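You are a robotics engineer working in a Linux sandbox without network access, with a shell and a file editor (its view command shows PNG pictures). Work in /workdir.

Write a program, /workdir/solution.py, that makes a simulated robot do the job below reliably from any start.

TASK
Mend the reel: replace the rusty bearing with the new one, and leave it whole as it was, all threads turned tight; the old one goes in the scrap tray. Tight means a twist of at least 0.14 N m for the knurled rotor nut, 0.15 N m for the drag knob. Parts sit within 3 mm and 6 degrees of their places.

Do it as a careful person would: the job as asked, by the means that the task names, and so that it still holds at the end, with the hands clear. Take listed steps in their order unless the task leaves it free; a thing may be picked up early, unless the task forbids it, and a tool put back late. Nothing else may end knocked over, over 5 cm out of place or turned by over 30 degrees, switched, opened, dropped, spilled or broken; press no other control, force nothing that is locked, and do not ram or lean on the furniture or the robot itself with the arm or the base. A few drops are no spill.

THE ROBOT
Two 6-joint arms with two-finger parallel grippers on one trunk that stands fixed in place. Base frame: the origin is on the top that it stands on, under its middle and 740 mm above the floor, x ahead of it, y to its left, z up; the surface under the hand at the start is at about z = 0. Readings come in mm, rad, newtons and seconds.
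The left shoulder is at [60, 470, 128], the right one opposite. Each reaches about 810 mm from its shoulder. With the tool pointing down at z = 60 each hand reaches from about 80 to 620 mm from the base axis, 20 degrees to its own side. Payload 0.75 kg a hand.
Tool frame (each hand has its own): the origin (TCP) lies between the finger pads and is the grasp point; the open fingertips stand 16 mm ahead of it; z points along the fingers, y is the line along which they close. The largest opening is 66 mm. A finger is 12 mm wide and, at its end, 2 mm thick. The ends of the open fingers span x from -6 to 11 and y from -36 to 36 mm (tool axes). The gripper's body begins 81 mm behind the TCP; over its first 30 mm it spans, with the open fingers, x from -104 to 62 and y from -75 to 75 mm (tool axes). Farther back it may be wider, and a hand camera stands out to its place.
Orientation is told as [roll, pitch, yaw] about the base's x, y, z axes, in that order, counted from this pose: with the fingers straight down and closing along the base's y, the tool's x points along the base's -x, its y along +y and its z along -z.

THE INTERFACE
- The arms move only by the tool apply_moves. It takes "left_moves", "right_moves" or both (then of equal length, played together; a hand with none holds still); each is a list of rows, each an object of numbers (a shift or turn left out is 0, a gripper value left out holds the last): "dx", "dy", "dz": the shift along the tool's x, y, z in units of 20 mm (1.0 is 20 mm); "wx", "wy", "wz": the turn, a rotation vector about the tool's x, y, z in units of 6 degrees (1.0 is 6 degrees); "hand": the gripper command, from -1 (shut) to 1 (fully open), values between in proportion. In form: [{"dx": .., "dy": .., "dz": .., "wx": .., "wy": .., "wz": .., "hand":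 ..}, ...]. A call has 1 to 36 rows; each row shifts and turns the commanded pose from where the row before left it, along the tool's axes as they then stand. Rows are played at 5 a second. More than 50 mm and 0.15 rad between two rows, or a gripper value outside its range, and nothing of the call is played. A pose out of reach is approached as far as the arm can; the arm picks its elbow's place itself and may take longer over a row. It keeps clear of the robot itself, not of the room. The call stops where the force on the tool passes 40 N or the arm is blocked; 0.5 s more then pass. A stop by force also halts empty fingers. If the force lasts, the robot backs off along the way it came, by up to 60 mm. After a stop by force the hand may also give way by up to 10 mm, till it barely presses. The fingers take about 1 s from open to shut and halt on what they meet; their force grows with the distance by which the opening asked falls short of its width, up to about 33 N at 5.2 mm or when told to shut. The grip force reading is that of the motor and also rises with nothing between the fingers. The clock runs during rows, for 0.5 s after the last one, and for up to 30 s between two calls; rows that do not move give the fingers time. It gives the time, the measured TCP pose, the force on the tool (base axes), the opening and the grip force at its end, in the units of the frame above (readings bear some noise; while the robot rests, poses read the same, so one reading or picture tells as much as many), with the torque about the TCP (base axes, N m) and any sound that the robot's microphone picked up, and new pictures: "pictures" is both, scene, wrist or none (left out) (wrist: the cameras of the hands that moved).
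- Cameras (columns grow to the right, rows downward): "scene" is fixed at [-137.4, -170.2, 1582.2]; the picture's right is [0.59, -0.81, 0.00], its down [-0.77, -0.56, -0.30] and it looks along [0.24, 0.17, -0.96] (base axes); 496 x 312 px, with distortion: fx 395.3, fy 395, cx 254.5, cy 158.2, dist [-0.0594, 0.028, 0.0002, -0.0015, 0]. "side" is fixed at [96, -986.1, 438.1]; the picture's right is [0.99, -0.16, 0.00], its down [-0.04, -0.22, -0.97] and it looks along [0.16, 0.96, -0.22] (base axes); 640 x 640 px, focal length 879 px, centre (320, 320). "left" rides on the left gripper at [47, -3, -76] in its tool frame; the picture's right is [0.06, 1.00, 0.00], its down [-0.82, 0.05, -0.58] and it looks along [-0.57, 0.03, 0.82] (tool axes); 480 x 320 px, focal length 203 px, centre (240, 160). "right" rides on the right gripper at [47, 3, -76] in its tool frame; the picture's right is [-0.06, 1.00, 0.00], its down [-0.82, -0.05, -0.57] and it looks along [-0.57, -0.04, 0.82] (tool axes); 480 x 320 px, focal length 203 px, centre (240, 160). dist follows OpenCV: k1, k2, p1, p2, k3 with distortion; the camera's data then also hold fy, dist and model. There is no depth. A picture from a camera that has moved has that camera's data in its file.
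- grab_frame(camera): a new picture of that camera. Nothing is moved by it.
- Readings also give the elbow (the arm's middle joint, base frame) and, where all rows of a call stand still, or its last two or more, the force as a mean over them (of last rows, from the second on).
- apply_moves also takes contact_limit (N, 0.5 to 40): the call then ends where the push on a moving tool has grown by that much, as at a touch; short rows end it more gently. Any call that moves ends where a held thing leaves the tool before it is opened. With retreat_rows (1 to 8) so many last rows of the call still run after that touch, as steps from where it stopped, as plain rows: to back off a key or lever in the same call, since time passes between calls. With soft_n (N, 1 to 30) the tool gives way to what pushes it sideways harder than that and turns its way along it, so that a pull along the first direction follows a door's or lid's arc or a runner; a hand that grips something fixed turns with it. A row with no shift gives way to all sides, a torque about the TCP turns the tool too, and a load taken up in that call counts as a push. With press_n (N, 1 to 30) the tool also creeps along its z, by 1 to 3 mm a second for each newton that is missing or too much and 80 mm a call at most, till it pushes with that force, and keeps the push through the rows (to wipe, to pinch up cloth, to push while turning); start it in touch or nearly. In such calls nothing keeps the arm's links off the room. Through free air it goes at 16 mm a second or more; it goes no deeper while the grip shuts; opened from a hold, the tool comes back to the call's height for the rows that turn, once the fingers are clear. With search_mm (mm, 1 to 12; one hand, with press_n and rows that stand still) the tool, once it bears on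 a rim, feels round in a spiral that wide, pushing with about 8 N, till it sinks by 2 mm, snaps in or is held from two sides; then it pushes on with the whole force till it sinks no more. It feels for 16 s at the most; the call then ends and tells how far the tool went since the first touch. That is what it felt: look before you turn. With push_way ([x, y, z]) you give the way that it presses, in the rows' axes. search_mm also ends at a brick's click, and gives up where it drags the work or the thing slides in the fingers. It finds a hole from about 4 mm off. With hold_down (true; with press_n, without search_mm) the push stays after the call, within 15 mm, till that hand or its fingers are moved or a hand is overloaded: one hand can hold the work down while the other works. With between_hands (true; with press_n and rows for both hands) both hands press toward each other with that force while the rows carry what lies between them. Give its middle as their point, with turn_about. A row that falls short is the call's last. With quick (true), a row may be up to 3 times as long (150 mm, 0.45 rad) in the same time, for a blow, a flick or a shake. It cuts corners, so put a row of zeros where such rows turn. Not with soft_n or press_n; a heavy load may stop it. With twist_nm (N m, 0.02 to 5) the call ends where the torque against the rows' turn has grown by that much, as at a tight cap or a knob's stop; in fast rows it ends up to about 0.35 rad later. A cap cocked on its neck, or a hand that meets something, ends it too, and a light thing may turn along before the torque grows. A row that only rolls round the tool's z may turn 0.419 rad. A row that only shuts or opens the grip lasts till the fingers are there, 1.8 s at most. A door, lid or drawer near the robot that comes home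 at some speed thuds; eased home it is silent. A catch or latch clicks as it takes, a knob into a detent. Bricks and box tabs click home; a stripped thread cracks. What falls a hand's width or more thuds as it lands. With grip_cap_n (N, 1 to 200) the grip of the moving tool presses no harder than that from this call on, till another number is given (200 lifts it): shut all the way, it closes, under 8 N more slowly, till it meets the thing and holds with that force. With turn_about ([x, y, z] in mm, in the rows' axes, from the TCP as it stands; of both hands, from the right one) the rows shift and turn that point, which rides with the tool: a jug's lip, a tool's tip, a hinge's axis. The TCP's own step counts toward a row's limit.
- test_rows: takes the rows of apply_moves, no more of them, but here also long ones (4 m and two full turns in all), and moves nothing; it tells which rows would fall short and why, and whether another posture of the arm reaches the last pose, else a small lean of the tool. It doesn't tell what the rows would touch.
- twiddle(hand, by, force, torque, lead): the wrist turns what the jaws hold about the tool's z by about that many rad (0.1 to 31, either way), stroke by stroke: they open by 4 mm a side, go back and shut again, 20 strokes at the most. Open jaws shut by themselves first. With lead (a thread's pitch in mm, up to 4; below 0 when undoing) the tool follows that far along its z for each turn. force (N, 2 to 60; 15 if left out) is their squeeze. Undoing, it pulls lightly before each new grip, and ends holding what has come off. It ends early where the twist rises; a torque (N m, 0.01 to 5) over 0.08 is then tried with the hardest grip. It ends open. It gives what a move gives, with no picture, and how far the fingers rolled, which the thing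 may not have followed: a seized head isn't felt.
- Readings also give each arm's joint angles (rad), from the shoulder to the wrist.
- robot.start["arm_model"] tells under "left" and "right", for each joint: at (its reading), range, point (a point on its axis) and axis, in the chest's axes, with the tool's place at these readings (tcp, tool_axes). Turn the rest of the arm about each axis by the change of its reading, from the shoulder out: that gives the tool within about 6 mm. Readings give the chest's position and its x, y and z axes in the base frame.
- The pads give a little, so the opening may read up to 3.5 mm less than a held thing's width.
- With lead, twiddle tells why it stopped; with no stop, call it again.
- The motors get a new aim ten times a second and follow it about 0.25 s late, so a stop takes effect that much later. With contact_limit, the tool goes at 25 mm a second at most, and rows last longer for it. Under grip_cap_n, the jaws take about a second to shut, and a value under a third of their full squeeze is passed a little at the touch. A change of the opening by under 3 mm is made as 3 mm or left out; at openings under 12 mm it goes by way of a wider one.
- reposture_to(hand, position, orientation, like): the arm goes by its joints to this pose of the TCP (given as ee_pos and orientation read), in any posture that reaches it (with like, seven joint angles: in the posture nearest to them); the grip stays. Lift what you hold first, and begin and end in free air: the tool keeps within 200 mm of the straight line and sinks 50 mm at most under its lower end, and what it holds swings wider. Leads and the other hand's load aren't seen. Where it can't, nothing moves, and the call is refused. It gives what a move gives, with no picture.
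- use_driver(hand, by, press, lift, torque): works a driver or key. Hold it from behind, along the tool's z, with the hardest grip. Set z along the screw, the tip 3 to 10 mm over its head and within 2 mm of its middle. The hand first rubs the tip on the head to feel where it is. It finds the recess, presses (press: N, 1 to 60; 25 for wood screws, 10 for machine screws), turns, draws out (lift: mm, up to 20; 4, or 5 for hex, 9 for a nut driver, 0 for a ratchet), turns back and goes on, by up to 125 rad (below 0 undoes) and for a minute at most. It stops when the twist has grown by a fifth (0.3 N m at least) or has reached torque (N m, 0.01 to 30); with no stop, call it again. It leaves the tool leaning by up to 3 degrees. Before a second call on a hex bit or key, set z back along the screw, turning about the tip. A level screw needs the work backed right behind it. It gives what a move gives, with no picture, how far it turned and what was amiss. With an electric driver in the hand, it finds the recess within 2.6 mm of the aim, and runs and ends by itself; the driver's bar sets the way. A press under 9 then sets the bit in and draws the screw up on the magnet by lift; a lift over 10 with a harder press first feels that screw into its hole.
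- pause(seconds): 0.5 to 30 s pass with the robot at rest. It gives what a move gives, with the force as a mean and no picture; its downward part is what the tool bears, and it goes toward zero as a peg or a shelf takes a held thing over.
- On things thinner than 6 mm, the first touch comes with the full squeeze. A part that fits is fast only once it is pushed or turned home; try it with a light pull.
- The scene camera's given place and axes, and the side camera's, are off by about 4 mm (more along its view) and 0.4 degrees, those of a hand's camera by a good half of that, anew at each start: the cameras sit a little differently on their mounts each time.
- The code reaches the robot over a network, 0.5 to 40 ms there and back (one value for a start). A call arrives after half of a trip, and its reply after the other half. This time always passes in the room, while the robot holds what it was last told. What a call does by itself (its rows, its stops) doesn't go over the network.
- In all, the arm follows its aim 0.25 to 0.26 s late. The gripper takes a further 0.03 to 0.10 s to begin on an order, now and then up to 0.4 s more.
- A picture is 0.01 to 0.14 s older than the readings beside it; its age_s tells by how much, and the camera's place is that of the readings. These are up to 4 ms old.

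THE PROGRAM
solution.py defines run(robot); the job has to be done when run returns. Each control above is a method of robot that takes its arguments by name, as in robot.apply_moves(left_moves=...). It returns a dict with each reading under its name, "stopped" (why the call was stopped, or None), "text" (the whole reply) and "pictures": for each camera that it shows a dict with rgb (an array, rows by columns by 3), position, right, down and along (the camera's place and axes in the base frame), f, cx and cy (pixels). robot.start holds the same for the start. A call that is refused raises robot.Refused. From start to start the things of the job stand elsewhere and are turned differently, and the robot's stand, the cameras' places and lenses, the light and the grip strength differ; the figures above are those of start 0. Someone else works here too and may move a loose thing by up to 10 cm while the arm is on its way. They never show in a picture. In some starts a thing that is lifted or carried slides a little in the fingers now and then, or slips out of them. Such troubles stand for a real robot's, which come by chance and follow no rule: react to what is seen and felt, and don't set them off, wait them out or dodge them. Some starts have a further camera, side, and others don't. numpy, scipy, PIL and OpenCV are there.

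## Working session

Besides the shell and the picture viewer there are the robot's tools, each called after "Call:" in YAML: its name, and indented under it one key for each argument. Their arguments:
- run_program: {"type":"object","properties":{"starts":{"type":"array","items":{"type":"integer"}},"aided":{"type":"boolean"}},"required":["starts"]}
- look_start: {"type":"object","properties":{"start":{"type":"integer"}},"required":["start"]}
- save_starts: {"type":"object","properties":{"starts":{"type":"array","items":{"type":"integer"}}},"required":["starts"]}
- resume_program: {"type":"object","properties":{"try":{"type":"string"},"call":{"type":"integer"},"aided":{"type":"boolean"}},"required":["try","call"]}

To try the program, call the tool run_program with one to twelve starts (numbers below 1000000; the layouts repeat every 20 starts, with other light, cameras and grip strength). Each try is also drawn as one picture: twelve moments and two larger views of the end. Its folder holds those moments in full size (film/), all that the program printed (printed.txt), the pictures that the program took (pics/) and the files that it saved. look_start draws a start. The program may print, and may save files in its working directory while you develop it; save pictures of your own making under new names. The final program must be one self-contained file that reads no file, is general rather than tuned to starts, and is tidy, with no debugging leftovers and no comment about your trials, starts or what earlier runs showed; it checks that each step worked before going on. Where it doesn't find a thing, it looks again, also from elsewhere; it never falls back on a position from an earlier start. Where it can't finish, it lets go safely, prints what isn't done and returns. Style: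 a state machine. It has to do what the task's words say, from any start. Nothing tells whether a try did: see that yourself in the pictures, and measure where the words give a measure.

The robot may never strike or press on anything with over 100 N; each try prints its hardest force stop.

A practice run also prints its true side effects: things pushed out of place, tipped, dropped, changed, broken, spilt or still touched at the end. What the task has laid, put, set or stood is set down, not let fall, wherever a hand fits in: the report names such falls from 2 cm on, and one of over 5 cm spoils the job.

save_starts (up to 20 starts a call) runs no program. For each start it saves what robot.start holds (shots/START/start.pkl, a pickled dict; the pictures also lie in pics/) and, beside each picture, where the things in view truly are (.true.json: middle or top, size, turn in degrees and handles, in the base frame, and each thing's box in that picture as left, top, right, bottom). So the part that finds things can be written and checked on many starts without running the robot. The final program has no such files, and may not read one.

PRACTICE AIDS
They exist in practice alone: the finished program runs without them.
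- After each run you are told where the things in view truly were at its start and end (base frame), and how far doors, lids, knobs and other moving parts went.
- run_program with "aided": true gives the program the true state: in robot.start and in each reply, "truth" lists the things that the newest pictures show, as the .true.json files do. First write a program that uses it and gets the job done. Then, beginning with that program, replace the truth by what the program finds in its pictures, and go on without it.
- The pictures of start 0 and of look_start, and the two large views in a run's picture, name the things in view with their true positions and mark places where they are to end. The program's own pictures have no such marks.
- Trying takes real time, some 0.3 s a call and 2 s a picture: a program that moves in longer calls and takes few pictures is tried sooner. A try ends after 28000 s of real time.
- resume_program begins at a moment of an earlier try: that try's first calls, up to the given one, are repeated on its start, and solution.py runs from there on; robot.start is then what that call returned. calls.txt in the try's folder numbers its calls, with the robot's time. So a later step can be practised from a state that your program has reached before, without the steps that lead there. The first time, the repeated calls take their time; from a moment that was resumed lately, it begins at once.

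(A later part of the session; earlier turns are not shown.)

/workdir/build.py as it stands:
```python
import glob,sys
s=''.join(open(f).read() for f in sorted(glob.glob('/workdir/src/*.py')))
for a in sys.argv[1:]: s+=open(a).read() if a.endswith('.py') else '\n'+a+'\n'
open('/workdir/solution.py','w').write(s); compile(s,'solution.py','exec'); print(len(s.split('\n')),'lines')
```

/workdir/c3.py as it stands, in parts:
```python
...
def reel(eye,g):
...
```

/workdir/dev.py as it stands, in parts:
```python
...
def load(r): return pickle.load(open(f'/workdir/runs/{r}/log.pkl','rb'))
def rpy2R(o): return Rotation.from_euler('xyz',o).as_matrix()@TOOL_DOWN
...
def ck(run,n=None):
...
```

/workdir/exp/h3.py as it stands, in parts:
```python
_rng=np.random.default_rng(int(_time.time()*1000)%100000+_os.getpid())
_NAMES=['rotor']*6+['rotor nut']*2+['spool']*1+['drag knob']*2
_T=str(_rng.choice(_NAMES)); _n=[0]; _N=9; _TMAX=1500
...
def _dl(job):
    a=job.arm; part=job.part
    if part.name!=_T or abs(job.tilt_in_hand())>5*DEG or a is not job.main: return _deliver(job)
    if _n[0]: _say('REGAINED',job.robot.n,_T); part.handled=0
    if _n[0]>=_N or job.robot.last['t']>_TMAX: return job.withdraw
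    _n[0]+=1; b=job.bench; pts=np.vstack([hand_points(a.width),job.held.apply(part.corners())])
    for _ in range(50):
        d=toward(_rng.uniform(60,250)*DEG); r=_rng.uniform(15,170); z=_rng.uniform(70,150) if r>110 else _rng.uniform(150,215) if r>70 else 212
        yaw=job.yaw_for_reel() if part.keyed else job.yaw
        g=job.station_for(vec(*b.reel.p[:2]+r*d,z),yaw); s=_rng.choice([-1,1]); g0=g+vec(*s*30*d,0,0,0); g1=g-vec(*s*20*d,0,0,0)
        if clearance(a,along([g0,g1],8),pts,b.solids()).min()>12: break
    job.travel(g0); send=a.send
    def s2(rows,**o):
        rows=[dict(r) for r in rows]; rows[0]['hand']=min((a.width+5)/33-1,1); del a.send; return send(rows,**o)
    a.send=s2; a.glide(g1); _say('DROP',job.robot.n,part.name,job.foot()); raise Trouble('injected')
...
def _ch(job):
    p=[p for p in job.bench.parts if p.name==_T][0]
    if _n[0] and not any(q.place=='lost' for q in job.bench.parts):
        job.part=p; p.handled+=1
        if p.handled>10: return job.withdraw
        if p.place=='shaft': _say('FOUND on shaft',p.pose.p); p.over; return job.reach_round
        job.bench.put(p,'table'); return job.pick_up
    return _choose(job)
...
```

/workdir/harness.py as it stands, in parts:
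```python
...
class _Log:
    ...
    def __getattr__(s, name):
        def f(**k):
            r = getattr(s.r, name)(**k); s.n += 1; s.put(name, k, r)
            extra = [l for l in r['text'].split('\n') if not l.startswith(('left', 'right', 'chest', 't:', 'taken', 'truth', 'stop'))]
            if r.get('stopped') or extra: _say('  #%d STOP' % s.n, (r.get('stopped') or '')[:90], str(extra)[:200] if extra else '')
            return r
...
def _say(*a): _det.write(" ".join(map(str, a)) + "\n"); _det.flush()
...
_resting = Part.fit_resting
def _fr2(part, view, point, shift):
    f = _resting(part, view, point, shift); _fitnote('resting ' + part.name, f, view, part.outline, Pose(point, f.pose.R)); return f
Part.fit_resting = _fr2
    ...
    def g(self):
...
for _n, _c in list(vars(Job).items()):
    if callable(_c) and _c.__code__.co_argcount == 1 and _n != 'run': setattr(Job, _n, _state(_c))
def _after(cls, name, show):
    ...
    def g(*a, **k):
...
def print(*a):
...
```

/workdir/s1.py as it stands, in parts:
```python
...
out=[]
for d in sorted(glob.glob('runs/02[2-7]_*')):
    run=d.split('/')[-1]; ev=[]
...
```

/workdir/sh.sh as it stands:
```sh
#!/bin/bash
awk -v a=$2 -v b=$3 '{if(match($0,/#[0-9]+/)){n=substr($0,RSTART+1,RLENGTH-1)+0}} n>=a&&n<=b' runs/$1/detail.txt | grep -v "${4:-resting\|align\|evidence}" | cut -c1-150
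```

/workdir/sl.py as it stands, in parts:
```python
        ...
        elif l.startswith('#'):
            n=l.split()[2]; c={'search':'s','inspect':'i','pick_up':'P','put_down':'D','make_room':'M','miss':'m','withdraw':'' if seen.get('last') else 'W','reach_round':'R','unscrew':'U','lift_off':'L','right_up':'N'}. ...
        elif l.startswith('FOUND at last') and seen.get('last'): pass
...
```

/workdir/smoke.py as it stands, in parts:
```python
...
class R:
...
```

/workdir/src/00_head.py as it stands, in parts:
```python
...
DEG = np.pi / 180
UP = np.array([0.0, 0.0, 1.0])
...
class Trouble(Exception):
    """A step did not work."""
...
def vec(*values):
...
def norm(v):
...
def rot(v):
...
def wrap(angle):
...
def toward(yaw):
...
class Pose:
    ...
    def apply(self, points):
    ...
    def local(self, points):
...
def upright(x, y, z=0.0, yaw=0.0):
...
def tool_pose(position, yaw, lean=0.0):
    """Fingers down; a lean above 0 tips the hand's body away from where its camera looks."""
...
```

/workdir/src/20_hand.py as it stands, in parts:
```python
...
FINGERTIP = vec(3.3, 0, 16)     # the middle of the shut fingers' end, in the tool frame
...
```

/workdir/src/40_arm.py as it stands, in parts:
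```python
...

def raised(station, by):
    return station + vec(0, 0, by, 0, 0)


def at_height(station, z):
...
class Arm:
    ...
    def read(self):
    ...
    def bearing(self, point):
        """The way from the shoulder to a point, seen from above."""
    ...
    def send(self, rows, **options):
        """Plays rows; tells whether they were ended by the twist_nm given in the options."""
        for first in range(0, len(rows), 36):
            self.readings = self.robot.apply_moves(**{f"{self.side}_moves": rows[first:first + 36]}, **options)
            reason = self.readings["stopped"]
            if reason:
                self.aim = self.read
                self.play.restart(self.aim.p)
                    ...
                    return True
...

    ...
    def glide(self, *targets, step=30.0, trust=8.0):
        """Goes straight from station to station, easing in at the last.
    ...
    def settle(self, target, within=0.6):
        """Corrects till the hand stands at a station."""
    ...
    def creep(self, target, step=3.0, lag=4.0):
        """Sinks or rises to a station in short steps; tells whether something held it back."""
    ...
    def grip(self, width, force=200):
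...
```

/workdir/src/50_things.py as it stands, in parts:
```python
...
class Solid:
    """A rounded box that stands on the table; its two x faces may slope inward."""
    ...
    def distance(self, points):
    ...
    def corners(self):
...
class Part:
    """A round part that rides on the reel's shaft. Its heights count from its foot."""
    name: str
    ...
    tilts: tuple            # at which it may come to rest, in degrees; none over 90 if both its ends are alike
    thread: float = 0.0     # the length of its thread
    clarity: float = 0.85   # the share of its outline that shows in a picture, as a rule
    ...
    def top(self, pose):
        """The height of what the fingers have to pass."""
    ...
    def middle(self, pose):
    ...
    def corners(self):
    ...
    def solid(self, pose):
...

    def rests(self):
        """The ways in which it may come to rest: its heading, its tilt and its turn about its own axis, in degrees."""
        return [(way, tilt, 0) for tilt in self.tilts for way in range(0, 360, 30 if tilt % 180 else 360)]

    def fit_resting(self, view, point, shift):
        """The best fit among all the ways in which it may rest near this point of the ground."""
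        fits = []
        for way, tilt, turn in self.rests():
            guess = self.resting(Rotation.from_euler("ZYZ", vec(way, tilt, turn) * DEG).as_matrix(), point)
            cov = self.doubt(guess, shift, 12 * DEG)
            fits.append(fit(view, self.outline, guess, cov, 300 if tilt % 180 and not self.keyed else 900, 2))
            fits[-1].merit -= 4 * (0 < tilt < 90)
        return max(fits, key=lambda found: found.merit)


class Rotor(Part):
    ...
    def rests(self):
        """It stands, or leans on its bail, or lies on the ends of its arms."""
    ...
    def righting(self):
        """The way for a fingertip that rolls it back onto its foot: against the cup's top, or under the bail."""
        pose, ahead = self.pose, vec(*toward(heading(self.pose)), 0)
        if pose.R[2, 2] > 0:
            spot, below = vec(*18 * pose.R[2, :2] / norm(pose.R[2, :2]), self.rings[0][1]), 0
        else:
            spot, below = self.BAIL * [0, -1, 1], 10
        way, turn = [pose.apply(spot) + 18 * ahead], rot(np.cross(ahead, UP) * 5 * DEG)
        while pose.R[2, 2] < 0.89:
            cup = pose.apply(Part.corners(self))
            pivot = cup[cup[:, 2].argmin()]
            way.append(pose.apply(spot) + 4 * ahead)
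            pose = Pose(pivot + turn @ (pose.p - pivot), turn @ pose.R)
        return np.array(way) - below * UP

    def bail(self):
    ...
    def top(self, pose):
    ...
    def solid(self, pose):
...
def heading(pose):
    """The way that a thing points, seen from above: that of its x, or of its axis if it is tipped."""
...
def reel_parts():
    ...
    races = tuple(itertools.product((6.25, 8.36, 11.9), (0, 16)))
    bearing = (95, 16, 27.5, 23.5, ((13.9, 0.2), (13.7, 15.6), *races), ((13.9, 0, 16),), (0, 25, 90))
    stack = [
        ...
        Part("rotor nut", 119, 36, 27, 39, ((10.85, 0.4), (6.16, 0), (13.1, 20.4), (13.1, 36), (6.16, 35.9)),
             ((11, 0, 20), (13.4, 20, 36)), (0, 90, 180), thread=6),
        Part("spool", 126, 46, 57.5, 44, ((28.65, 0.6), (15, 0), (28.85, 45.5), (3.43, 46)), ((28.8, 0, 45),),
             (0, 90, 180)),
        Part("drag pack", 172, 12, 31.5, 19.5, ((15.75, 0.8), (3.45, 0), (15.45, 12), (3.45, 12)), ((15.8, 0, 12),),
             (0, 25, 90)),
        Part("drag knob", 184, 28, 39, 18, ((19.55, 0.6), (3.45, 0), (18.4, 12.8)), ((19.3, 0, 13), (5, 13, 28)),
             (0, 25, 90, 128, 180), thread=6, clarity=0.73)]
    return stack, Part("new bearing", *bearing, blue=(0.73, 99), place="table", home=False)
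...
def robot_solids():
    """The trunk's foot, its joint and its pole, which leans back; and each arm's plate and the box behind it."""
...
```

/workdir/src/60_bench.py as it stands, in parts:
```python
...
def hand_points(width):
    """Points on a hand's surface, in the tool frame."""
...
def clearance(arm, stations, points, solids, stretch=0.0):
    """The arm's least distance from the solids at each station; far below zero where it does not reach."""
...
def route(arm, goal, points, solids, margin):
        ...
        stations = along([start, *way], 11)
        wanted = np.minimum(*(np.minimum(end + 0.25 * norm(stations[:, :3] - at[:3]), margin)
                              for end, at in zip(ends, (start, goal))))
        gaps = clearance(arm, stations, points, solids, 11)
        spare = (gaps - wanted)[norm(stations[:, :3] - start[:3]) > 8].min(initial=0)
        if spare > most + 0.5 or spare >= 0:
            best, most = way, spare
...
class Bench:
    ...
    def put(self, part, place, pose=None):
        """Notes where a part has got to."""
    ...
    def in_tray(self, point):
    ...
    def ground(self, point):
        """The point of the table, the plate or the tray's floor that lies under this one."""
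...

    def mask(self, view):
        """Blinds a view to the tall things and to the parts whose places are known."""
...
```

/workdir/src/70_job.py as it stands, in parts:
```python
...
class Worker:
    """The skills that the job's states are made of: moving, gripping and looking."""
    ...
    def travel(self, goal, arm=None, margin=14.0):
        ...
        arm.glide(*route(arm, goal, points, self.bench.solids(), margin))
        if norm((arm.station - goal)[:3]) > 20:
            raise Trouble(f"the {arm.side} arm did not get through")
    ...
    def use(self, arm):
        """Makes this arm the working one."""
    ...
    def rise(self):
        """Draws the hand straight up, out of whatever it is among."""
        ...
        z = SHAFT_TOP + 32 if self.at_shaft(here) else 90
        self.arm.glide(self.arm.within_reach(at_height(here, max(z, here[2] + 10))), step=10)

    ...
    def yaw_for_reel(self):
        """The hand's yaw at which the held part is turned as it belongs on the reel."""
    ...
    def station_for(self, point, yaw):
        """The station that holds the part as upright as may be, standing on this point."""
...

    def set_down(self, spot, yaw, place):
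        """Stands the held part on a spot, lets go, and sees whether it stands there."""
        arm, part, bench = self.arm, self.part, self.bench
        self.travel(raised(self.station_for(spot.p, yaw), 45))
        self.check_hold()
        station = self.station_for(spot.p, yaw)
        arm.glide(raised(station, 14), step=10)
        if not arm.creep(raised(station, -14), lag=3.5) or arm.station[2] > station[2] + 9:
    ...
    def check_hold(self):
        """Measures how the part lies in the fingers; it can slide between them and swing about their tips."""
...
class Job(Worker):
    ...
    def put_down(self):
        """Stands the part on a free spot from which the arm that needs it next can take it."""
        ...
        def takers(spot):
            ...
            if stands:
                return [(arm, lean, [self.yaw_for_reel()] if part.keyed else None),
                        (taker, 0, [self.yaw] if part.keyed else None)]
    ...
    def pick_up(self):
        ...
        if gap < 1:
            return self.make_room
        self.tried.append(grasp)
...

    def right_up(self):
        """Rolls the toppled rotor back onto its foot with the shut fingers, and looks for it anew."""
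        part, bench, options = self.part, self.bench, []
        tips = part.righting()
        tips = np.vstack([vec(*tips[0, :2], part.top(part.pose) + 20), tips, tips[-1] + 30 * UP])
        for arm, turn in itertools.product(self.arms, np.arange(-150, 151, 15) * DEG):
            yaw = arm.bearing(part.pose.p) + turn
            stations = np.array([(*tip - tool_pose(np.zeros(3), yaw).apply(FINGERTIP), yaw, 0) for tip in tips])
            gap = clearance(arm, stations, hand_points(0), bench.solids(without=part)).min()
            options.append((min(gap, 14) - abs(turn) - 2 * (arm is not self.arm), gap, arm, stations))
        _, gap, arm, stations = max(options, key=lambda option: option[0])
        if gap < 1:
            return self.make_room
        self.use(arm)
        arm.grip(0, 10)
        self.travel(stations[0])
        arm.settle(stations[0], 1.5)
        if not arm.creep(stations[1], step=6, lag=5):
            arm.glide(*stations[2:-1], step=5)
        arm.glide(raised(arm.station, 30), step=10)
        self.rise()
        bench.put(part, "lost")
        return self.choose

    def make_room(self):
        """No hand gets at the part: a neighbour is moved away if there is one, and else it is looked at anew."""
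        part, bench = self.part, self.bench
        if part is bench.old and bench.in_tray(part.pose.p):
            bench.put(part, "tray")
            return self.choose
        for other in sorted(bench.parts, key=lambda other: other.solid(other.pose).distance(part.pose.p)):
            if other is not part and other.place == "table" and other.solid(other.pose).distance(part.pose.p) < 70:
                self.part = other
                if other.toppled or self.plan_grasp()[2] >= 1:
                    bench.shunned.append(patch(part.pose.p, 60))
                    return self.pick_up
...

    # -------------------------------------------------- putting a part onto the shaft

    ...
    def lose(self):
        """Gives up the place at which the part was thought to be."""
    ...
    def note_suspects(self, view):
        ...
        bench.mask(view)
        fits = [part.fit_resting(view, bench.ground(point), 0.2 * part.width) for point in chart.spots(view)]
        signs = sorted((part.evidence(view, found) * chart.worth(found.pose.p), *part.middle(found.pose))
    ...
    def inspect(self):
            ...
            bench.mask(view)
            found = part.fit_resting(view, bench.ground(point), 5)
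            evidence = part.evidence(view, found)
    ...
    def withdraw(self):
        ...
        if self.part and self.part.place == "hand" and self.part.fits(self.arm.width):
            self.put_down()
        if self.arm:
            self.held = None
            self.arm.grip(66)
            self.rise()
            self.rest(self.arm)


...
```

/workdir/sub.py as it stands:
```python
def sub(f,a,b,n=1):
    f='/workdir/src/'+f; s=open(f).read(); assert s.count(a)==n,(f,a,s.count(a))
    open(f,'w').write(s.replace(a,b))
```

```bash
cd /workdir && sed -i "s/02\[2-7\]_\*/02[57]_*/" s1.py && timeout 550 python s1.py | cut -c1-330; python - <<'E'
from dev import *
out=pickle.load(open('/tmp/short.pk','rb')); job=ck('027_start45'); seen=set()
for run,n,s,why,p,o,*_ in out:
    key=(run,tuple(np.round(np.array(p)/15)),round(o[2]*3))
    if 'body' not in why[0] or key in seen: continue
    seen.add(key); T=Pose(vec(*p),rpy2R(o)); P=T.apply(hand_points(50)); a=[a for a in job.arms if a.side==s][0]
    S=robot_solids()+[Solid(upright(*a.linkage.shoulder[:2]),radius=108,top=180)]; d=[x.distance(P) for x in S]
    k=np.argmin([x.min() for x in d]); print(run,n,s,np.round(p),(np.array(o)/DEG).round(),'solid',k,'gap %.0f'%d[k].min(),'at',P[d[k].argmin()].round(),T.local(P[d[k].argmin()]).round(), [round(x.min()) for x in d[:3]])
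E
```

```text
025_start42 2 [(194, 'l', "robot's body", ('6.0', '0.0'), [-77, 344, 61], [-1, -43, -1], '1/1'), (271, 'l', "robot's body", ('3.0', '0.0'), [-62, 362, 84], [-3, -39, 150], '3/4')]
025_start49 2 [(424, 'l', "robot's body", ('4.0', '0.0'), [149, 238, 50], [1, 33, 84], '1/1'), (425, 'l', "robot's body", ('4.0', '0.0'), [149, 238, 49], [1, 33, 84], '1/1')]
025_start54 2 [(485, 'l', "robot's body", ('5.0', '0.0'), [194, 324, 43], [-4, 39, 63], '1/1'), (500, 'l', "robot's body", ('5.0', '0.0'), [191, 320, 42], [3, -39, -117], '1/1')]
025_start56 22 [(179, 'l', "robot's body", ('0.0', '0.105'), [-172, 396, 92], [1, -2, 167], '7/19'), (182, 'l', "robot's body", ('0.0', '0.122'), [-168, 393, 92], [-2, 1, -77], '8/16')]
027_start41 2 [(477, 'r', 'he shoulder)', ('9.0', '0.0'), [-12, -182, 478], [1, -19, 80], '1/5'), (498, 'r', "robot's body", ('11.0', '0.0'), [-52, -35, 389], [2, -20, 72], '1/2')]
027_start43 231 [(308, 'l', "robot's body", ('0.0', '0.052'), [31, 88, 91], [1, -1, -103], '2/18'), (313, 'l', 'he shoulder)', ('1.0', '0.087'), [31, 88, 90], [0, 2, 81], '11/12')]
027_start45 84 [(400, 'l', "robot's body", ('0.0', '0.105'), [80, 139, 104], [1, 31, -140], '8/31'), (438, 'l', 'he shoulder)', ('2.0', '0.14'), [103, 132, 40], [-22, 5, 67], '2/18')]
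027_start56 10 [(759, 'l', "robot's body", ('0.0', '0.105'), [105, 115, 108], [2, 31, -150], '8/36'), (761, 'l', 'he shoulder)', ('1.0', '0.122'), [112, 116, 95], [-18, 8, 81], '16/36')]
Counter({"the arm would meet the robot's body": 228, 'joint 6 at its end (1 is at the shoulder)': 57, "the arm can't take that pose from this posture": 24, 'the arm is stretched': 21, 'joint 4 at its end (1 is at the shoulder)': 8, 'joint 4, 6 at its end (1 is at the shoulder)': 7, 'joint 3 at its end (1 is at the shoulder)': 5,
025_start42 194 left [-77. 344.  61.] [ -1. -43.  -1.] solid 6 gap -3 at [-118.  400.   80.] [ 18.  54. -44.] [251, 255, 256]
025_start42 271 left [-62. 362.  84.] [ -3. -39. 150.] solid 7 gap -24 at [ 21. 395. 145.] [  4. -75. -78.] [220, 218, 223]
025_start49 424 left [149. 238.  50.] [ 1. 33. 84.] solid 7 gap 4 at [142. 393.  97.] [-104.   25. -123.] [200, 215, 222]
025_start54 485 left [194. 324.  43.] [-4. 39. 63.] solid 7 gap -4 at [152. 422. 127.] [  -1.   75. -113.] [304, 319, 325]
025_start54 500 left [191. 320.  42.] [   3.  -39. -117.] solid 7 gap -3 at [150. 417. 127.] [  -1.  -75. -113.] [304, 312, 324]
025_start56 179 left [-172.  396.   92.] [  1.  -2. 167.] solid 6 gap -9 at [-156.  424.   83.] [ 10. -31.   8.] [326, 328, 314]
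025_start56 182 left [-168.  393.   92.] [ -2.   1. -77.] solid 6 gap -9 at [-140.  409.   83.] [10. 31.  8.] [288, 286, 275]
025_start56 200 left [-162.  394.   68.] [   1.   32. -170.] solid 6 gap -14 at [-151.  424.   58.] [  8. -27.  16.] [320, 325, 324]
025_start56 282 left [102. 119. 112.] [   2.   33. -150.] solid 2 gap -4 at [-21.  23. 159.] [-104.   25. -123.] [69, 20, -4]
027_start41 498 right [-52. -35. 389.] [  2. -20.  72.] solid 2 gap -2 at [-120.   -7.  476.] [-34.  75. -78.] [310, 260, -2]
027_start43 308 left [31. 88. 91.] [   1.   -1. -103.] solid 2 gap -7 at [-18.  -5. 181.] [-104.  -25.  -88.] [40, 39, -7]
027_start43 331 left [ 8. 66. 25.] [ 4. 14. 81.] solid 1 gap -11 at [18. 19. 99.] [ 62. -13. -62.] [3, -11, -4]
027_start43 332 left [ 8. 66. 25.] [ 4. 14. 81.] solid 1 gap -11 at [18. 19. 99.] [ 62. -13. -62.] [3, -11, -4]
027_start43 338 left [-14.  83.  21.] [ 3.  7. 78.] solid 1 gap -11 at [-10.  27.  89.] [ 62. -13. -62.] [10, -11, 0]
027_start43 341 left [-18.  74.  26.] [-0. 11. 74.] solid 1 gap -10 at [-19.  23.  98.] [ 62. -13. -62.] [0, -10, -3]
027_start43 353 left [-20.  68.  23.] [-1. 13. 74.] solid 1 gap -12 at [-21.  19.  97.] [ 62. -13. -62.] [-7, -12, -5]
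027_start43 545 left [-23.  62.  26.] [ 5. 14. 81.] solid 2 gap -12 at [-12.  15. 101.] [ 62. -13. -62.] [-9, -12, -12]
027_start45 400 left [ 80. 139. 104.] [   1.   31. -140.] solid 2 gap -5 at [-21.  22. 155.] [-104.   25. -123.] [65, 15, -5]
027_start56 759 left [105. 115. 108.] [   2.   31. -150.] solid 2 gap -2 at [-18.  22. 161.] [-104.   25. -123.] [70, 21, -2]
```

```bash
cd /workdir && ./sh.sh 027_start54 99 190 'align|resting|evid' | cut -c1-170; ./sh.sh 027_start42 786 824 'align|resting|evid' | cut -c1-170
```

```text
  #99 resting drag knob sup 0.97 n 74 [ 2.8 11.8 22.2] [0. 0. 0.] at [240.8 273.2  22.2] tilt 128
  evidence 11.3 [237.4 262.7  13.6] far 152
FOUND drag knob [237.4 262.7  13.6] tilt 128 true {'centre': [237.0, 266.0, 13.0], 'yaw': -18.0, 'tilt': 128, 'n': 99}
#99 t=176 pick_up drag knob
  grasp left [240.  270.8  28.9] [72.6  0. ] gap 15.8
  #102 sight drag knob sup 0.88 n 78 [0.  0.1 0. ] [-0.3 -1.3 -1. ] at [240.8 273.3  22.3] tilt 128
  #104 sight drag knob sup 0.94 n 74 [-0.4 -0.1 -0.2] [-0.1  0.   0.1] at [240.4 273.3  22.1] tilt 128
  #112 creep False | st [-10.8 124.3  28.3] [72.9  0.2] F [0.  0.  2.6] Tz 0.01 w 54.9 0.1
  #115 check_hold drag knob sup 0.98 n 51 [ 0.3  0.5 -1.2] [ 0.2  0.2 -0. ] held [-3.4 -0.1  6.9] -128.2
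#115 t=193 deliver drag knob
#115 t=193 put_down drag knob
  spot [275.5 346.    0. ]
  #117 check_hold drag knob sup 0.98 n 49 [-0.1  0.  -0.1] [ 0.1  0.  -0.1] held [-3.4 -0.   7. ] -128.3
  #125 creep True foot [ 24.6 198.3  16.3] | st [ 25.5 200.   23.9] [ 60.3 -40.5] F [-2.   3.2 19.4] Tz -0.13 w 38.9 31.8
#128 t=209 miss drag knob
  #129 resting drag knob sup 0.93 n 76 [-1.6  6.4 22.9] [0. 0. 0.] at [263.4 328.9  22.9] tilt 128
  #129 resting drag knob sup 0.73 n 44 [ 4.1 18.2 20.8] [0. 0. 0.] at [381.6 190.7  27.5] tilt 122
  #129 resting drag knob sup 0.58 n 14 [-21.3  -2.3  19.1] [0. 0. 0.] at [261.2 207.7  25.8] tilt 91
  #129 resting drag knob sup 1.00 n 9 [20.4 -1.6 23.6] [0. 0. 0.] at [400.4 410.9  23.6] tilt 126
  #129 resting drag knob sup 0.70 n 19 [ 2.5 -7.7 28.1] [0. 0. 0.] at [340.  172.3  34.8] tilt 180
  #129 resting drag knob sup 0.85 n 22 [ -0.9 -10.8  23.2] [0. 0. 0.] at [229.1 216.7  23.2] tilt 128
  evidence 19.1 [258.9 318.8  14.3] far 159
  evidence 1.8 [369.7 190.7  20. ] far 243
  evidence 2.3 [228.7 227.7  14.6] far 216
#129 t=210 search drag knob
#129 t=210 inspect drag knob
  #132 resting drag knob sup 0.82 n 71 [ 4.5  7.9 24.1] [0. 0. 0.] at [263.3 326.7  24.1] tilt 128
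  evidence 14.1 [258.9 316.7  15.5] far 147
FOUND drag knob [258.9 316.7  15.5] tilt 128 true {'centre': [259.0, 319.0, 13.0], 'yaw': -24.0, 'tilt': 128, 'n': 132}
#132 t=219 pick_up drag knob
  grasp left [259.7 318.5  30.7] [66.1 33. ] gap 17.3
  #135 sight drag knob sup 0.95 n 52 [-0.1 -1.2 -2.3] [-1.1  1.  -0.1] at [263.2 325.6  21.8] tilt 127
  #137 sight drag knob sup 0.92 n 68 [-0.4 -0.8  0.4] [1.5 3.2 2.7] at [262.9 324.8  22.2] tilt 127
  #145 creep False | st [  7.8 170.3  29.4] [65.8 32.9] F [ 0.8 -0.9  2.4] Tz 0.07 w 54.9 0.0
  #149 check_hold drag knob sup 0.84 n 42 [ 0.2  0.5 -0.3] [ 1.  -0.4  0. ] held [-3.9  0.1 10.9] -94.9
#149 t=239 deliver drag knob
#149 t=239 put_down drag knob
  spot [275.5 346.    0. ]
  #151 check_hold drag knob sup 0.78 n 42 [ 0.5  1.  -3.3] [ 4.3 -2.5 -0. ] held [-6.9  0.2 12.7] -99.9
  #160 creep True foot [ 26.3 198.8   9.8] | st [ 27.8 201.3  23.9] [ 60.2 -40.4] F [-2.1  7.2 20.1] Tz -0.14 w 38.9 32.1
#163 t=256 miss drag knob
  #164 resting drag knob sup 0.79 n 46 [-0.3  4.8 18.1] [0. 0. 0.] at [292.2 364.8  18.1] tilt 92
  #164 resting drag knob sup 0.75 n 46 [ 2.3 14.2 22.9] [0. 0. 0.] at [382.3 186.7  29.6] tilt 124
  #164 resting drag knob sup 0.55 n 11 [-23.    0.3  19.2] [0. 0. 0.] at [262.  210.3  25.9] tilt 90
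  #164 resting drag knob sup 1.00 n 9 [20.1 -1.  23.6] [0. 0. 0.] at [405.1 414.   23.6] tilt 126
  #164 resting drag knob sup 0.69 n 18 [  4.4 -10.3  23.2] [0. 0. 0.] at [344.4 169.7  29.9] tilt 129
  #164 resting drag knob sup 0.96 n 25 [  0.3 -11.3  23.2] [0. 0. 0.] at [230.3 216.2  23.2] tilt 128
  evidence 8.6 [284.3 353.3  17.7] far 163
  evidence 2.9 [370.7 186.2  21.7] far 248
  evidence 3.4 [230.1 227.3  14.6] far 220
#164 t=257 search drag knob
#164 t=257 inspect drag knob
  #167 resting drag knob sup 0.91 n 60 [4.2 4.7 6.6] [0. 0. 0.] at [288.6 358.    6.6] tilt 20
  evidence 14.6 [284.  359.7  19.7] far 165
FOUND drag knob [284.  359.7  19.7] tilt 20 true {'centre': [289.0, 360.0, 14.0], 'yaw': -34.0, 'tilt': 0, 'n': 167}
#167 t=267 pick_up drag knob
  grasp left [286.3 358.8  24.6] [-20.8  15. ] gap 39.5
  #170 sight drag knob sup 0.94 n 60 [-0.9  0.3 -0.7] [ 0.3 -2.5  0.4] at [287.7 358.3   5.9] tilt 23
  #172 sight drag knob sup 0.84 n 54 [ 0.6 -0.6 -2.4] [-2.4 -4.9 -0.3] at [288.3 357.6   3.5] tilt 28
  #180 creep False | st [ 35.1 212.2  21.2] [-20.   14.7] F [-0.5  0.   2.8] Tz 0.02 w 54.9 0.1
  #183 check_hold drag knob sup 0.74 n 28 [-0.2 -0.2 -3. ] [0.7 1.8 0. ] held [ 2.7 -0.3 20.7] -11.3
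#183 t=284 deliver drag knob
#183 t=284 put_down drag knob
  spot [132.8 139.7   0. ]
  #185 check_hold drag knob sup 0.56 n 32 [-0.7 -1.2 -1.8] [-3.6  2.1  0. ] held [ 1.  -0.3 22.1] -15.5
  #185 check_hold drag knob sup 0.90 n 46 [ 0.5  0.5 -1. ] [ 23.3 -13.4  -0.1] held [ 3.2 -0.1 21.8] 15.6
  #187 creep True foot [-128.9  -15.9   36.2] | st [-127.8  -12.7   57.9] [-127.4   16.8] F [-16.6 -15.4   6.5] Tz -1.18 w 38.1 32.0
  #187 TROUBLE the drag knob finds no clear ground | st [-127.8  -12.7   57.9] [-127.4   16.8] F [-16.6 -15.4   6.5] Tz -1.18 w 38.1 32.0
#187 t=294 recover drag knob
#189 t=297 put_down drag knob
  spot [243.8 266.7   0. ]
  #786 sight drag knob sup 0.81 n 51 [ 0.7 -0.1 -2.5] [ 1.1 -5.2  0.4] at [277.7 439.3   3.4] tilt 27
  #798 creep False | st [ 20.2 296.6  21.2] [ 4.1 14.6] F [-0.5 -0.7  2.5] Tz 0.01 w 54.8 0.0
  #805 check_hold drag knob sup 0.68 n 25 [ 0.2 -0.3 -2.6] [-0.1  2.4  0. ] held [ 3.3 -0.3 21.2] -9.2
#805 t=1214 deliver drag knob
#805 t=1214 put_down drag knob
  spot [132.8 139.7   0. ]
  #807 check_hold drag knob sup 0.54 n 29 [-0.9 -1.4 -0.8] [-5.2  2.9 -0. ] held [ 1.6 -0.4 21.7] -15.2
  #807 check_hold drag knob sup 0.87 n 46 [ 0.4 -0.  -1. ] [ 21.2 -12.2   0.1] held [ 3.3  0.1 22.2] 15.3
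  #816 creep True foot [-120.8   -3.5   -1.4] | st [-119.7   -0.9   20.9] [-120.1   15.7] F [ 2.6  4.1 14.7] Tz -0.1 w 38.1 32.5
  #819 STOP stopped in row 4 (left hand): the force on the tool passed its limit at 41 N (the readings 
  #819 TROUBLE the left arm was stopped in row 4 (left hand): the force on the tool passed its limit at 41 N (the readings are from after the stop); t
#819 t=1233 recover drag knob
  #821 STOP stopped in row 5 (left hand): the force on the tool passed its limit at 41 N (the readings 
  #821 TROUBLE the left arm was stopped in row 5 (left hand): the force on the tool passed its limit at 41 N (the readings are from after the stop); t
#821 t=1236 recover drag knob
#823 t=1238 pick_up drag knob
  grasp left [132.8 138.3  18. ] [-137.7    0. ] gap 15.5
```

```bash
cd /workdir && cp -r src old/src_027 && python - <<'E'
from sub import sub
import re
# short rows end a call
sub('40_arm.py','''            reason = self.readings["stopped"]
''','''            reason = self.readings["stopped"] or "out of reach" in self.readings["text"] and "short of its aim"
''')
# turns count as way
sub('40_arm.py','''def raised(station, by):''','''def apart(a, b):
    """The way between stations, with turns counted as what they mean for the hand's body."""
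    return norm((a - b) * [1, 1, 1, 100, 100])


def raised(station, by):''')
sub('60_bench.py','''        wanted = np.minimum(*(np.minimum(end + 0.25 * norm(stations[:, :3] - at[:3]), margin)
                              for end, at in zip(ends, (start, goal))))
        gaps = clearance(arm, stations, points, solids, 11)
        spare = (gaps - wanted)[norm(stations[:, :3] - start[:3]) > 8].min(initial=0)
''','''        wanted = np.minimum(*(np.minimum(end + 0.25 * apart(stations, at), margin)
                              for end, at in zip(ends, (start, goal))))
        gaps = clearance(arm, stations, points, solids, 11)
        spare = (gaps - wanted)[apart(stations, start) > 8].min(initial=0)
''')
sub('70_job.py','if norm((arm.station - goal)[:3]) > 20:','if apart(arm.station, goal) > 25:')
sub('70_job.py','at_height(here, max(z, here[2] + 10))','at_height(here, max(z, min(here[2] + 10, 300)))')
# propped rests only beside something
sub('50_things.py','''    def fit_resting(self, view, point, shift):
        """The best fit among all the ways in which it may rest near this point of the ground."""
        fits = []
        for way, tilt, turn in self.rests():
''','''    def fit_resting(self, view, point, shift, propped):
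        """The best fit among all the ways in which it may rest near this point of the ground."""
        fits = []
        for way, tilt, turn in self.rests(propped):
''')
sub('50_things.py','''    def rests(self):
        """The ways in which it may come to rest: its heading, its tilt and its turn about its own axis, in degrees."""
        return [(way, tilt, 0) for tilt in self.tilts for way in range(0, 360, 30 if tilt % 180 else 360)]
''','''    def rests(self, propped):
        """The ways in which it may come to rest: its heading, its tilt and its turn about its own axis, in degrees."""
        tilts = self.tilts + self.leans * propped
        return [(way, tilt, 0) for tilt in tilts for way in range(0, 360, 30 if tilt % 180 else 360)]
''')
sub('50_things.py','    def rests(self):\n        """It stands','    def rests(self, propped):\n        """It stands')
sub('50_things.py','            fits[-1].merit -= 4 * (0 < tilt < 90)\n','            fits[-1].merit -= 4 * (tilt in self.leans)\n')
sub('50_things.py','''    thread: float = 0.0 ''','''    leans: tuple = (25,)    # further tilts, at which something has to prop it up
    thread: float = 0.0 ''')
sub('50_things.py','((13.9, 0, 16),), (0, 25, 90))','((13.9, 0, 16),), (0, 90))')
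sub('50_things.py','(0, 90, 180), thread=6)','(0, 90, 180), (62, 118), thread=6)')
sub('50_things.py','             (0, 90, 180)),','             (0, 90, 180), (22, 155)),')
sub('50_things.py','             (0, 25, 90)),','             (0, 90)),')
sub('50_things.py','(0, 25, 90, 128, 180), thread','(0, 90, 128, 180), thread')
sub('60_bench.py','''    def mask(self, view):''','''    def fit_lying(self, part, view, point, shift):
        """The best fit of a part that rests near this point; it may lean only where there is something to lean on."""
        propped = any(abs(solid.distance(vec(*point[:2], solid.top - 60 * (solid.top <= 10)))) < part.width for solid in [])
        return part.fit_resting(view, self.ground(point), shift, propped)

    def way_out(self, part):
        """The way for fingertips that draw a part by its top to where there is more room."""
        start, solids = part.middle(part.pose), self.solids(without=part)
        ways = [np.linspace(start, start + vec(*60 * toward(way), 0), 7) for way in np.arange(0, 360, 15) * DEG]
        way = min(ways, key=lambda way: sum(np.exp(-solid.distance(way) / 20).sum() for solid in solids))
        return way + UP * (part.top(part.pose) - start[2])

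    def mask(self, view):''')
sub('60_bench.py','''        propped = any(abs(solid.distance(vec(*point[:2], solid.top - 60 * (solid.top <= 10)))) < part.width for solid in [])
        return part.fit_resting(view, self.ground(point), shift, propped)
''','''        ground = self.ground(point)
        propped = any(solid.distance(ground) < 0.6 * part.width + 2 * shift for solid in self.solids())
        return part.fit_resting(view, ground, shift, propped)
''')
sub('70_job.py','part.fit_resting(view, bench.ground(point), 0.2 * part.width)','bench.fit_lying(part, view, point, 0.2 * part.width)')
sub('70_job.py','part.fit_resting(view, bench.ground(point), 5)','bench.fit_lying(part, view, point, 5)')
# the rotor's way up
sub('50_things.py','''        """The way for a fingertip that rolls it back onto its foot: against the cup's top, or under the bail."""
        pose, ahead = self.pose, vec(*toward(heading(self.pose)), 0)
        if pose.R[2, 2] > 0:
            spot, below = vec(*18 * pose.R[2, :2] / norm(pose.R[2, :2]), self.rings[0][1]), 0
        else:
            spot, below = self.BAIL * [0, -1, 1], 10
        way, turn = [pose.apply(spot) + 18 * ahead], rot(np.cross(ahead, UP) * 5 * DEG)
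        while pose.R[2, 2] < 0.89:
            cup = pose.apply(Part.corners(self))
            pivot = cup[cup[:, 2].argmin()]
            way.append(pose.apply(spot) + 4 * ahead)
            pose = Pose(pivot + turn @ (pose.p - pivot), turn @ pose.R)
        return np.array(way) - below * UP
''','''        """The way for fingertips that roll it back onto its foot: against the cup's top, or else holding the bail."""
        pose, ahead = self.pose, vec(*toward(heading(self.pose)), 0)
        if pose.R[2, 2] > 0:
            spot, offset = vec(*18 * pose.R[2, :2] / norm(pose.R[2, :2]), self.rings[0][1]), 4 * ahead
            way = [pose.apply(spot) + 18 * ahead]
        else:
            spot, offset, way = self.BAIL * [0, -1, 1], -9 * UP, []
        turn = rot(np.cross(ahead, UP) * 5 * DEG)
        while pose.R[2, 2] < 0.89:
            cup = pose.apply(Part.corners(self))
            pivot = cup[cup[:, 2].argmin()]
            way.append(pose.apply(spot) + offset)
            pose = Pose(pivot + turn @ (pose.p - pivot), turn @ pose.R)
        return np.array(way)
''')
s=open('src/70_job.py').read()
a=s.index('    def right_up(self):'); b=s.index('    # -------------------------------------------------- putting a part onto the shaft')
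s=s[:a]+'''    def right_up(self):
        """Rolls the toppled rotor back onto its foot, and looks for it anew."""
        part = self.part
        by_bail = part.pose.R[2, 2] < 0
        turns = vec(90, 75, 105, -90, -75, -105) if by_bail else np.arange(0, 360, 15)
        stations = self.bring_fingertips(part.righting(), heading(part.pose) + turns * DEG, 26 * by_bail)
        if stations is None:
            return self.drag_out
        if not self.arm.creep(stations[0], step=6, lag=5):
            self.arm.grip(0, 6)
            self.arm.glide(*stations[1:], step=5, trust=0)
            self.arm.grip(26 * by_bail)
        return self.look_anew()

    def drag_out(self):
        """No hand gets round the part: the fingertips press on it and draw it into the open."""
        part, bench = self.part, self.bench
        if part is bench.old and bench.in_tray(part.pose.p):
            bench.put(part, "tray")
            return self.choose
        stations = self.bring_fingertips(bench.way_out(part), np.arange(0, 360, 15) * DEG, 12)
        if stations is None or not self.arm.creep(raised(stations[0], -part.top(part.pose) / 2), lag=3):
            self.lose()
            raise Trouble(f"no hand gets at the {part.name}")
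        self.arm.glide(*(at_height(station, self.arm.station[2] - 3) for station in stations), step=6, trust=0)
        return self.look_anew()

    def look_anew(self):
        self.arm.glide(raised(self.arm.station, 30), step=10)
        self.arm.grip(66)
        self.rise()
        self.bench.put(self.part, "lost")
        return self.choose

'''+s[b:]
open('src/70_job.py','w').write(s)
sub('70_job.py','return self.make_room','return self.drag_out')
sub('70_job.py','''    def set_down(self, spot, yaw, place):''','''    def bring_fingertips(self, points, yaws, width):
        """Brings a hand over the first of these points; gives the stations that take its fingertips through them all."""
        part, options = self.part, []
        points = np.vstack([vec(*points[0, :2], part.top(part.pose) + 12), points, points[-1] + 30 * UP])
        for arm, yaw in itertools.product(self.arms, yaws):
            turn = wrap(yaw - arm.bearing(part.pose.p))
            tip = tool_pose(np.zeros(3), yaw).apply(FINGERTIP)
            stations = np.array([(*point - tip, arm.bearing(part.pose.p) + turn, 0) for point in points])
            gap = clearance(arm, stations, hand_points(width), self.bench.solids(without=part)).min()
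            options.append((min(gap, 14) - abs(turn) - 2 * (arm is not self.arm), gap, arm, stations))
        _, gap, arm, stations = max(options, key=lambda option: option[0])
        if gap < 1:
            return None
        self.use(arm)
        arm.grip(width, 6)
        self.travel(stations[0])
        arm.settle(stations[0], 1.2)
        return stations[1:-1]

    def set_down(self, spot, yaw, place):''')
sub('70_job.py','''        self.travel(raised(self.station_for(spot.p, yaw), 45))
        self.check_hold()
        station = self.station_for(spot.p, yaw)
''','''        planned = self.station_for(spot.p, yaw)
        self.travel(raised(planned, 45))
        self.check_hold()
        station = self.station_for(spot.p, yaw)
        if abs(station[4] - planned[4]) > 7 * DEG:
            raise Trouble(f"the {part.name} has swung in the fingers")
''')
sub('70_job.py','[self.yaw_for_reel()] if part.keyed else None','[self.yaw_for_reel()] if part.keyed and arm is taker else None')
sub('70_job.py','''            self.put_down()
        if self.arm:
''','''            try:
                self.put_down()
            except Trouble:
                self.arm.creep(at_height(self.arm.station, 16), step=5)
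                self.bench.put(self.part, "lost")
        if self.arm:
''')
s=open('harness.py').read()
s=s.replace("def _fr2(part, view, point, shift):\n    f = _resting(part, view, point, shift)","def _fr2(part, view, point, shift, propped):\n    f = _resting(part, view, point, shift, propped)")
s=s.replace("if not l.startswith(('left', 'right', 'chest', 't:', 'taken', 'truth', 'stop'))]","if 'out of reach' in l or not l.startswith(('left', 'right', 'chest', 't:', 'taken', 'truth', 'stop'))]")
s=s.replace("_n != 'run': setattr","_n not in ('run', 'look_anew'): setattr")
open('harness.py','w').write(s)
s=open('sl.py').read().replace("'make_room':'M'","'drag_out':'G'"); open('sl.py','w').write(s)
E
grep -n "shunned" src/*.py; python build.py harness.py exp/h3.py && python -u smoke.py
```

```text
src/60_bench.py:83:        self.shunned = []   # the places on which nothing is to be set down
src/60_bench.py:199:        avoided = self.shunned + [Solid(self.tray, (-55, 55), (-45, 45))]
src/70_job.py:443:        bench.shunned.append(patch(spot.p, 10))
src/70_job.py:445:        bench.shunned.pop()
2227 lines
smoke ok
```

```bash
cd /workdir && python - <<'E'
from sub import sub
sub('70_job.py','''            self.arm.grip(26 * by_bail)
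        return self.look_anew()
''','''            self.arm.grip(26 * by_bail)
        self.rise()
        self.bench.put(part, "lost")
        return self.choose
''')
sub('70_job.py','''        return self.look_anew()

    def look_anew(self):
        self.arm.glide(raised(self.arm.station, 30), step=10)
        self.arm.grip(66)
        self.rise()
        self.bench.put(self.part, "lost")
''','''        self.rise()
        bench.put(part, "lost")
''')
s=open('exp/h3.py').read()
s=s.replace("_NAMES=['rotor']*6+['rotor nut']*2+['spool']*1+['drag knob']*2","_NAMES=['rotor']*7+['rotor nut']*2+['spool']*1+['drag knob']*1+['rusty bearing']+['drag pack']")
s=s.replace("g=job.station_for(vec(*b.reel.p[:2]+r*d,z),yaw);","g=job.station_for(vec(*b.reel.p[:2]+r*d,z),yaw); g[4]+=part.keyed*_rng.uniform(-.7,.7);")
s=s.replace("    if _n[0]: _say('REGAINED'","    _force[0]=_rng.random()<.4\n    if _n[0]: _say('REGAINED'")
s+='''
_force=[False]; _pg=Worker.plan_grasp
def _pg2(job):
    r=_pg(job)
    if _force[0]: _force[0]=False; return r[0],r[1],0
    return r
Worker.plan_grasp=_pg2
'''
s=s.replace("p.handled>10","p.handled>12")
open('exp/h3.py','w').write(s)
E
python build.py harness.py exp/h3.py && python -u smoke.py
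```

```text
2232 lines
smoke ok
```

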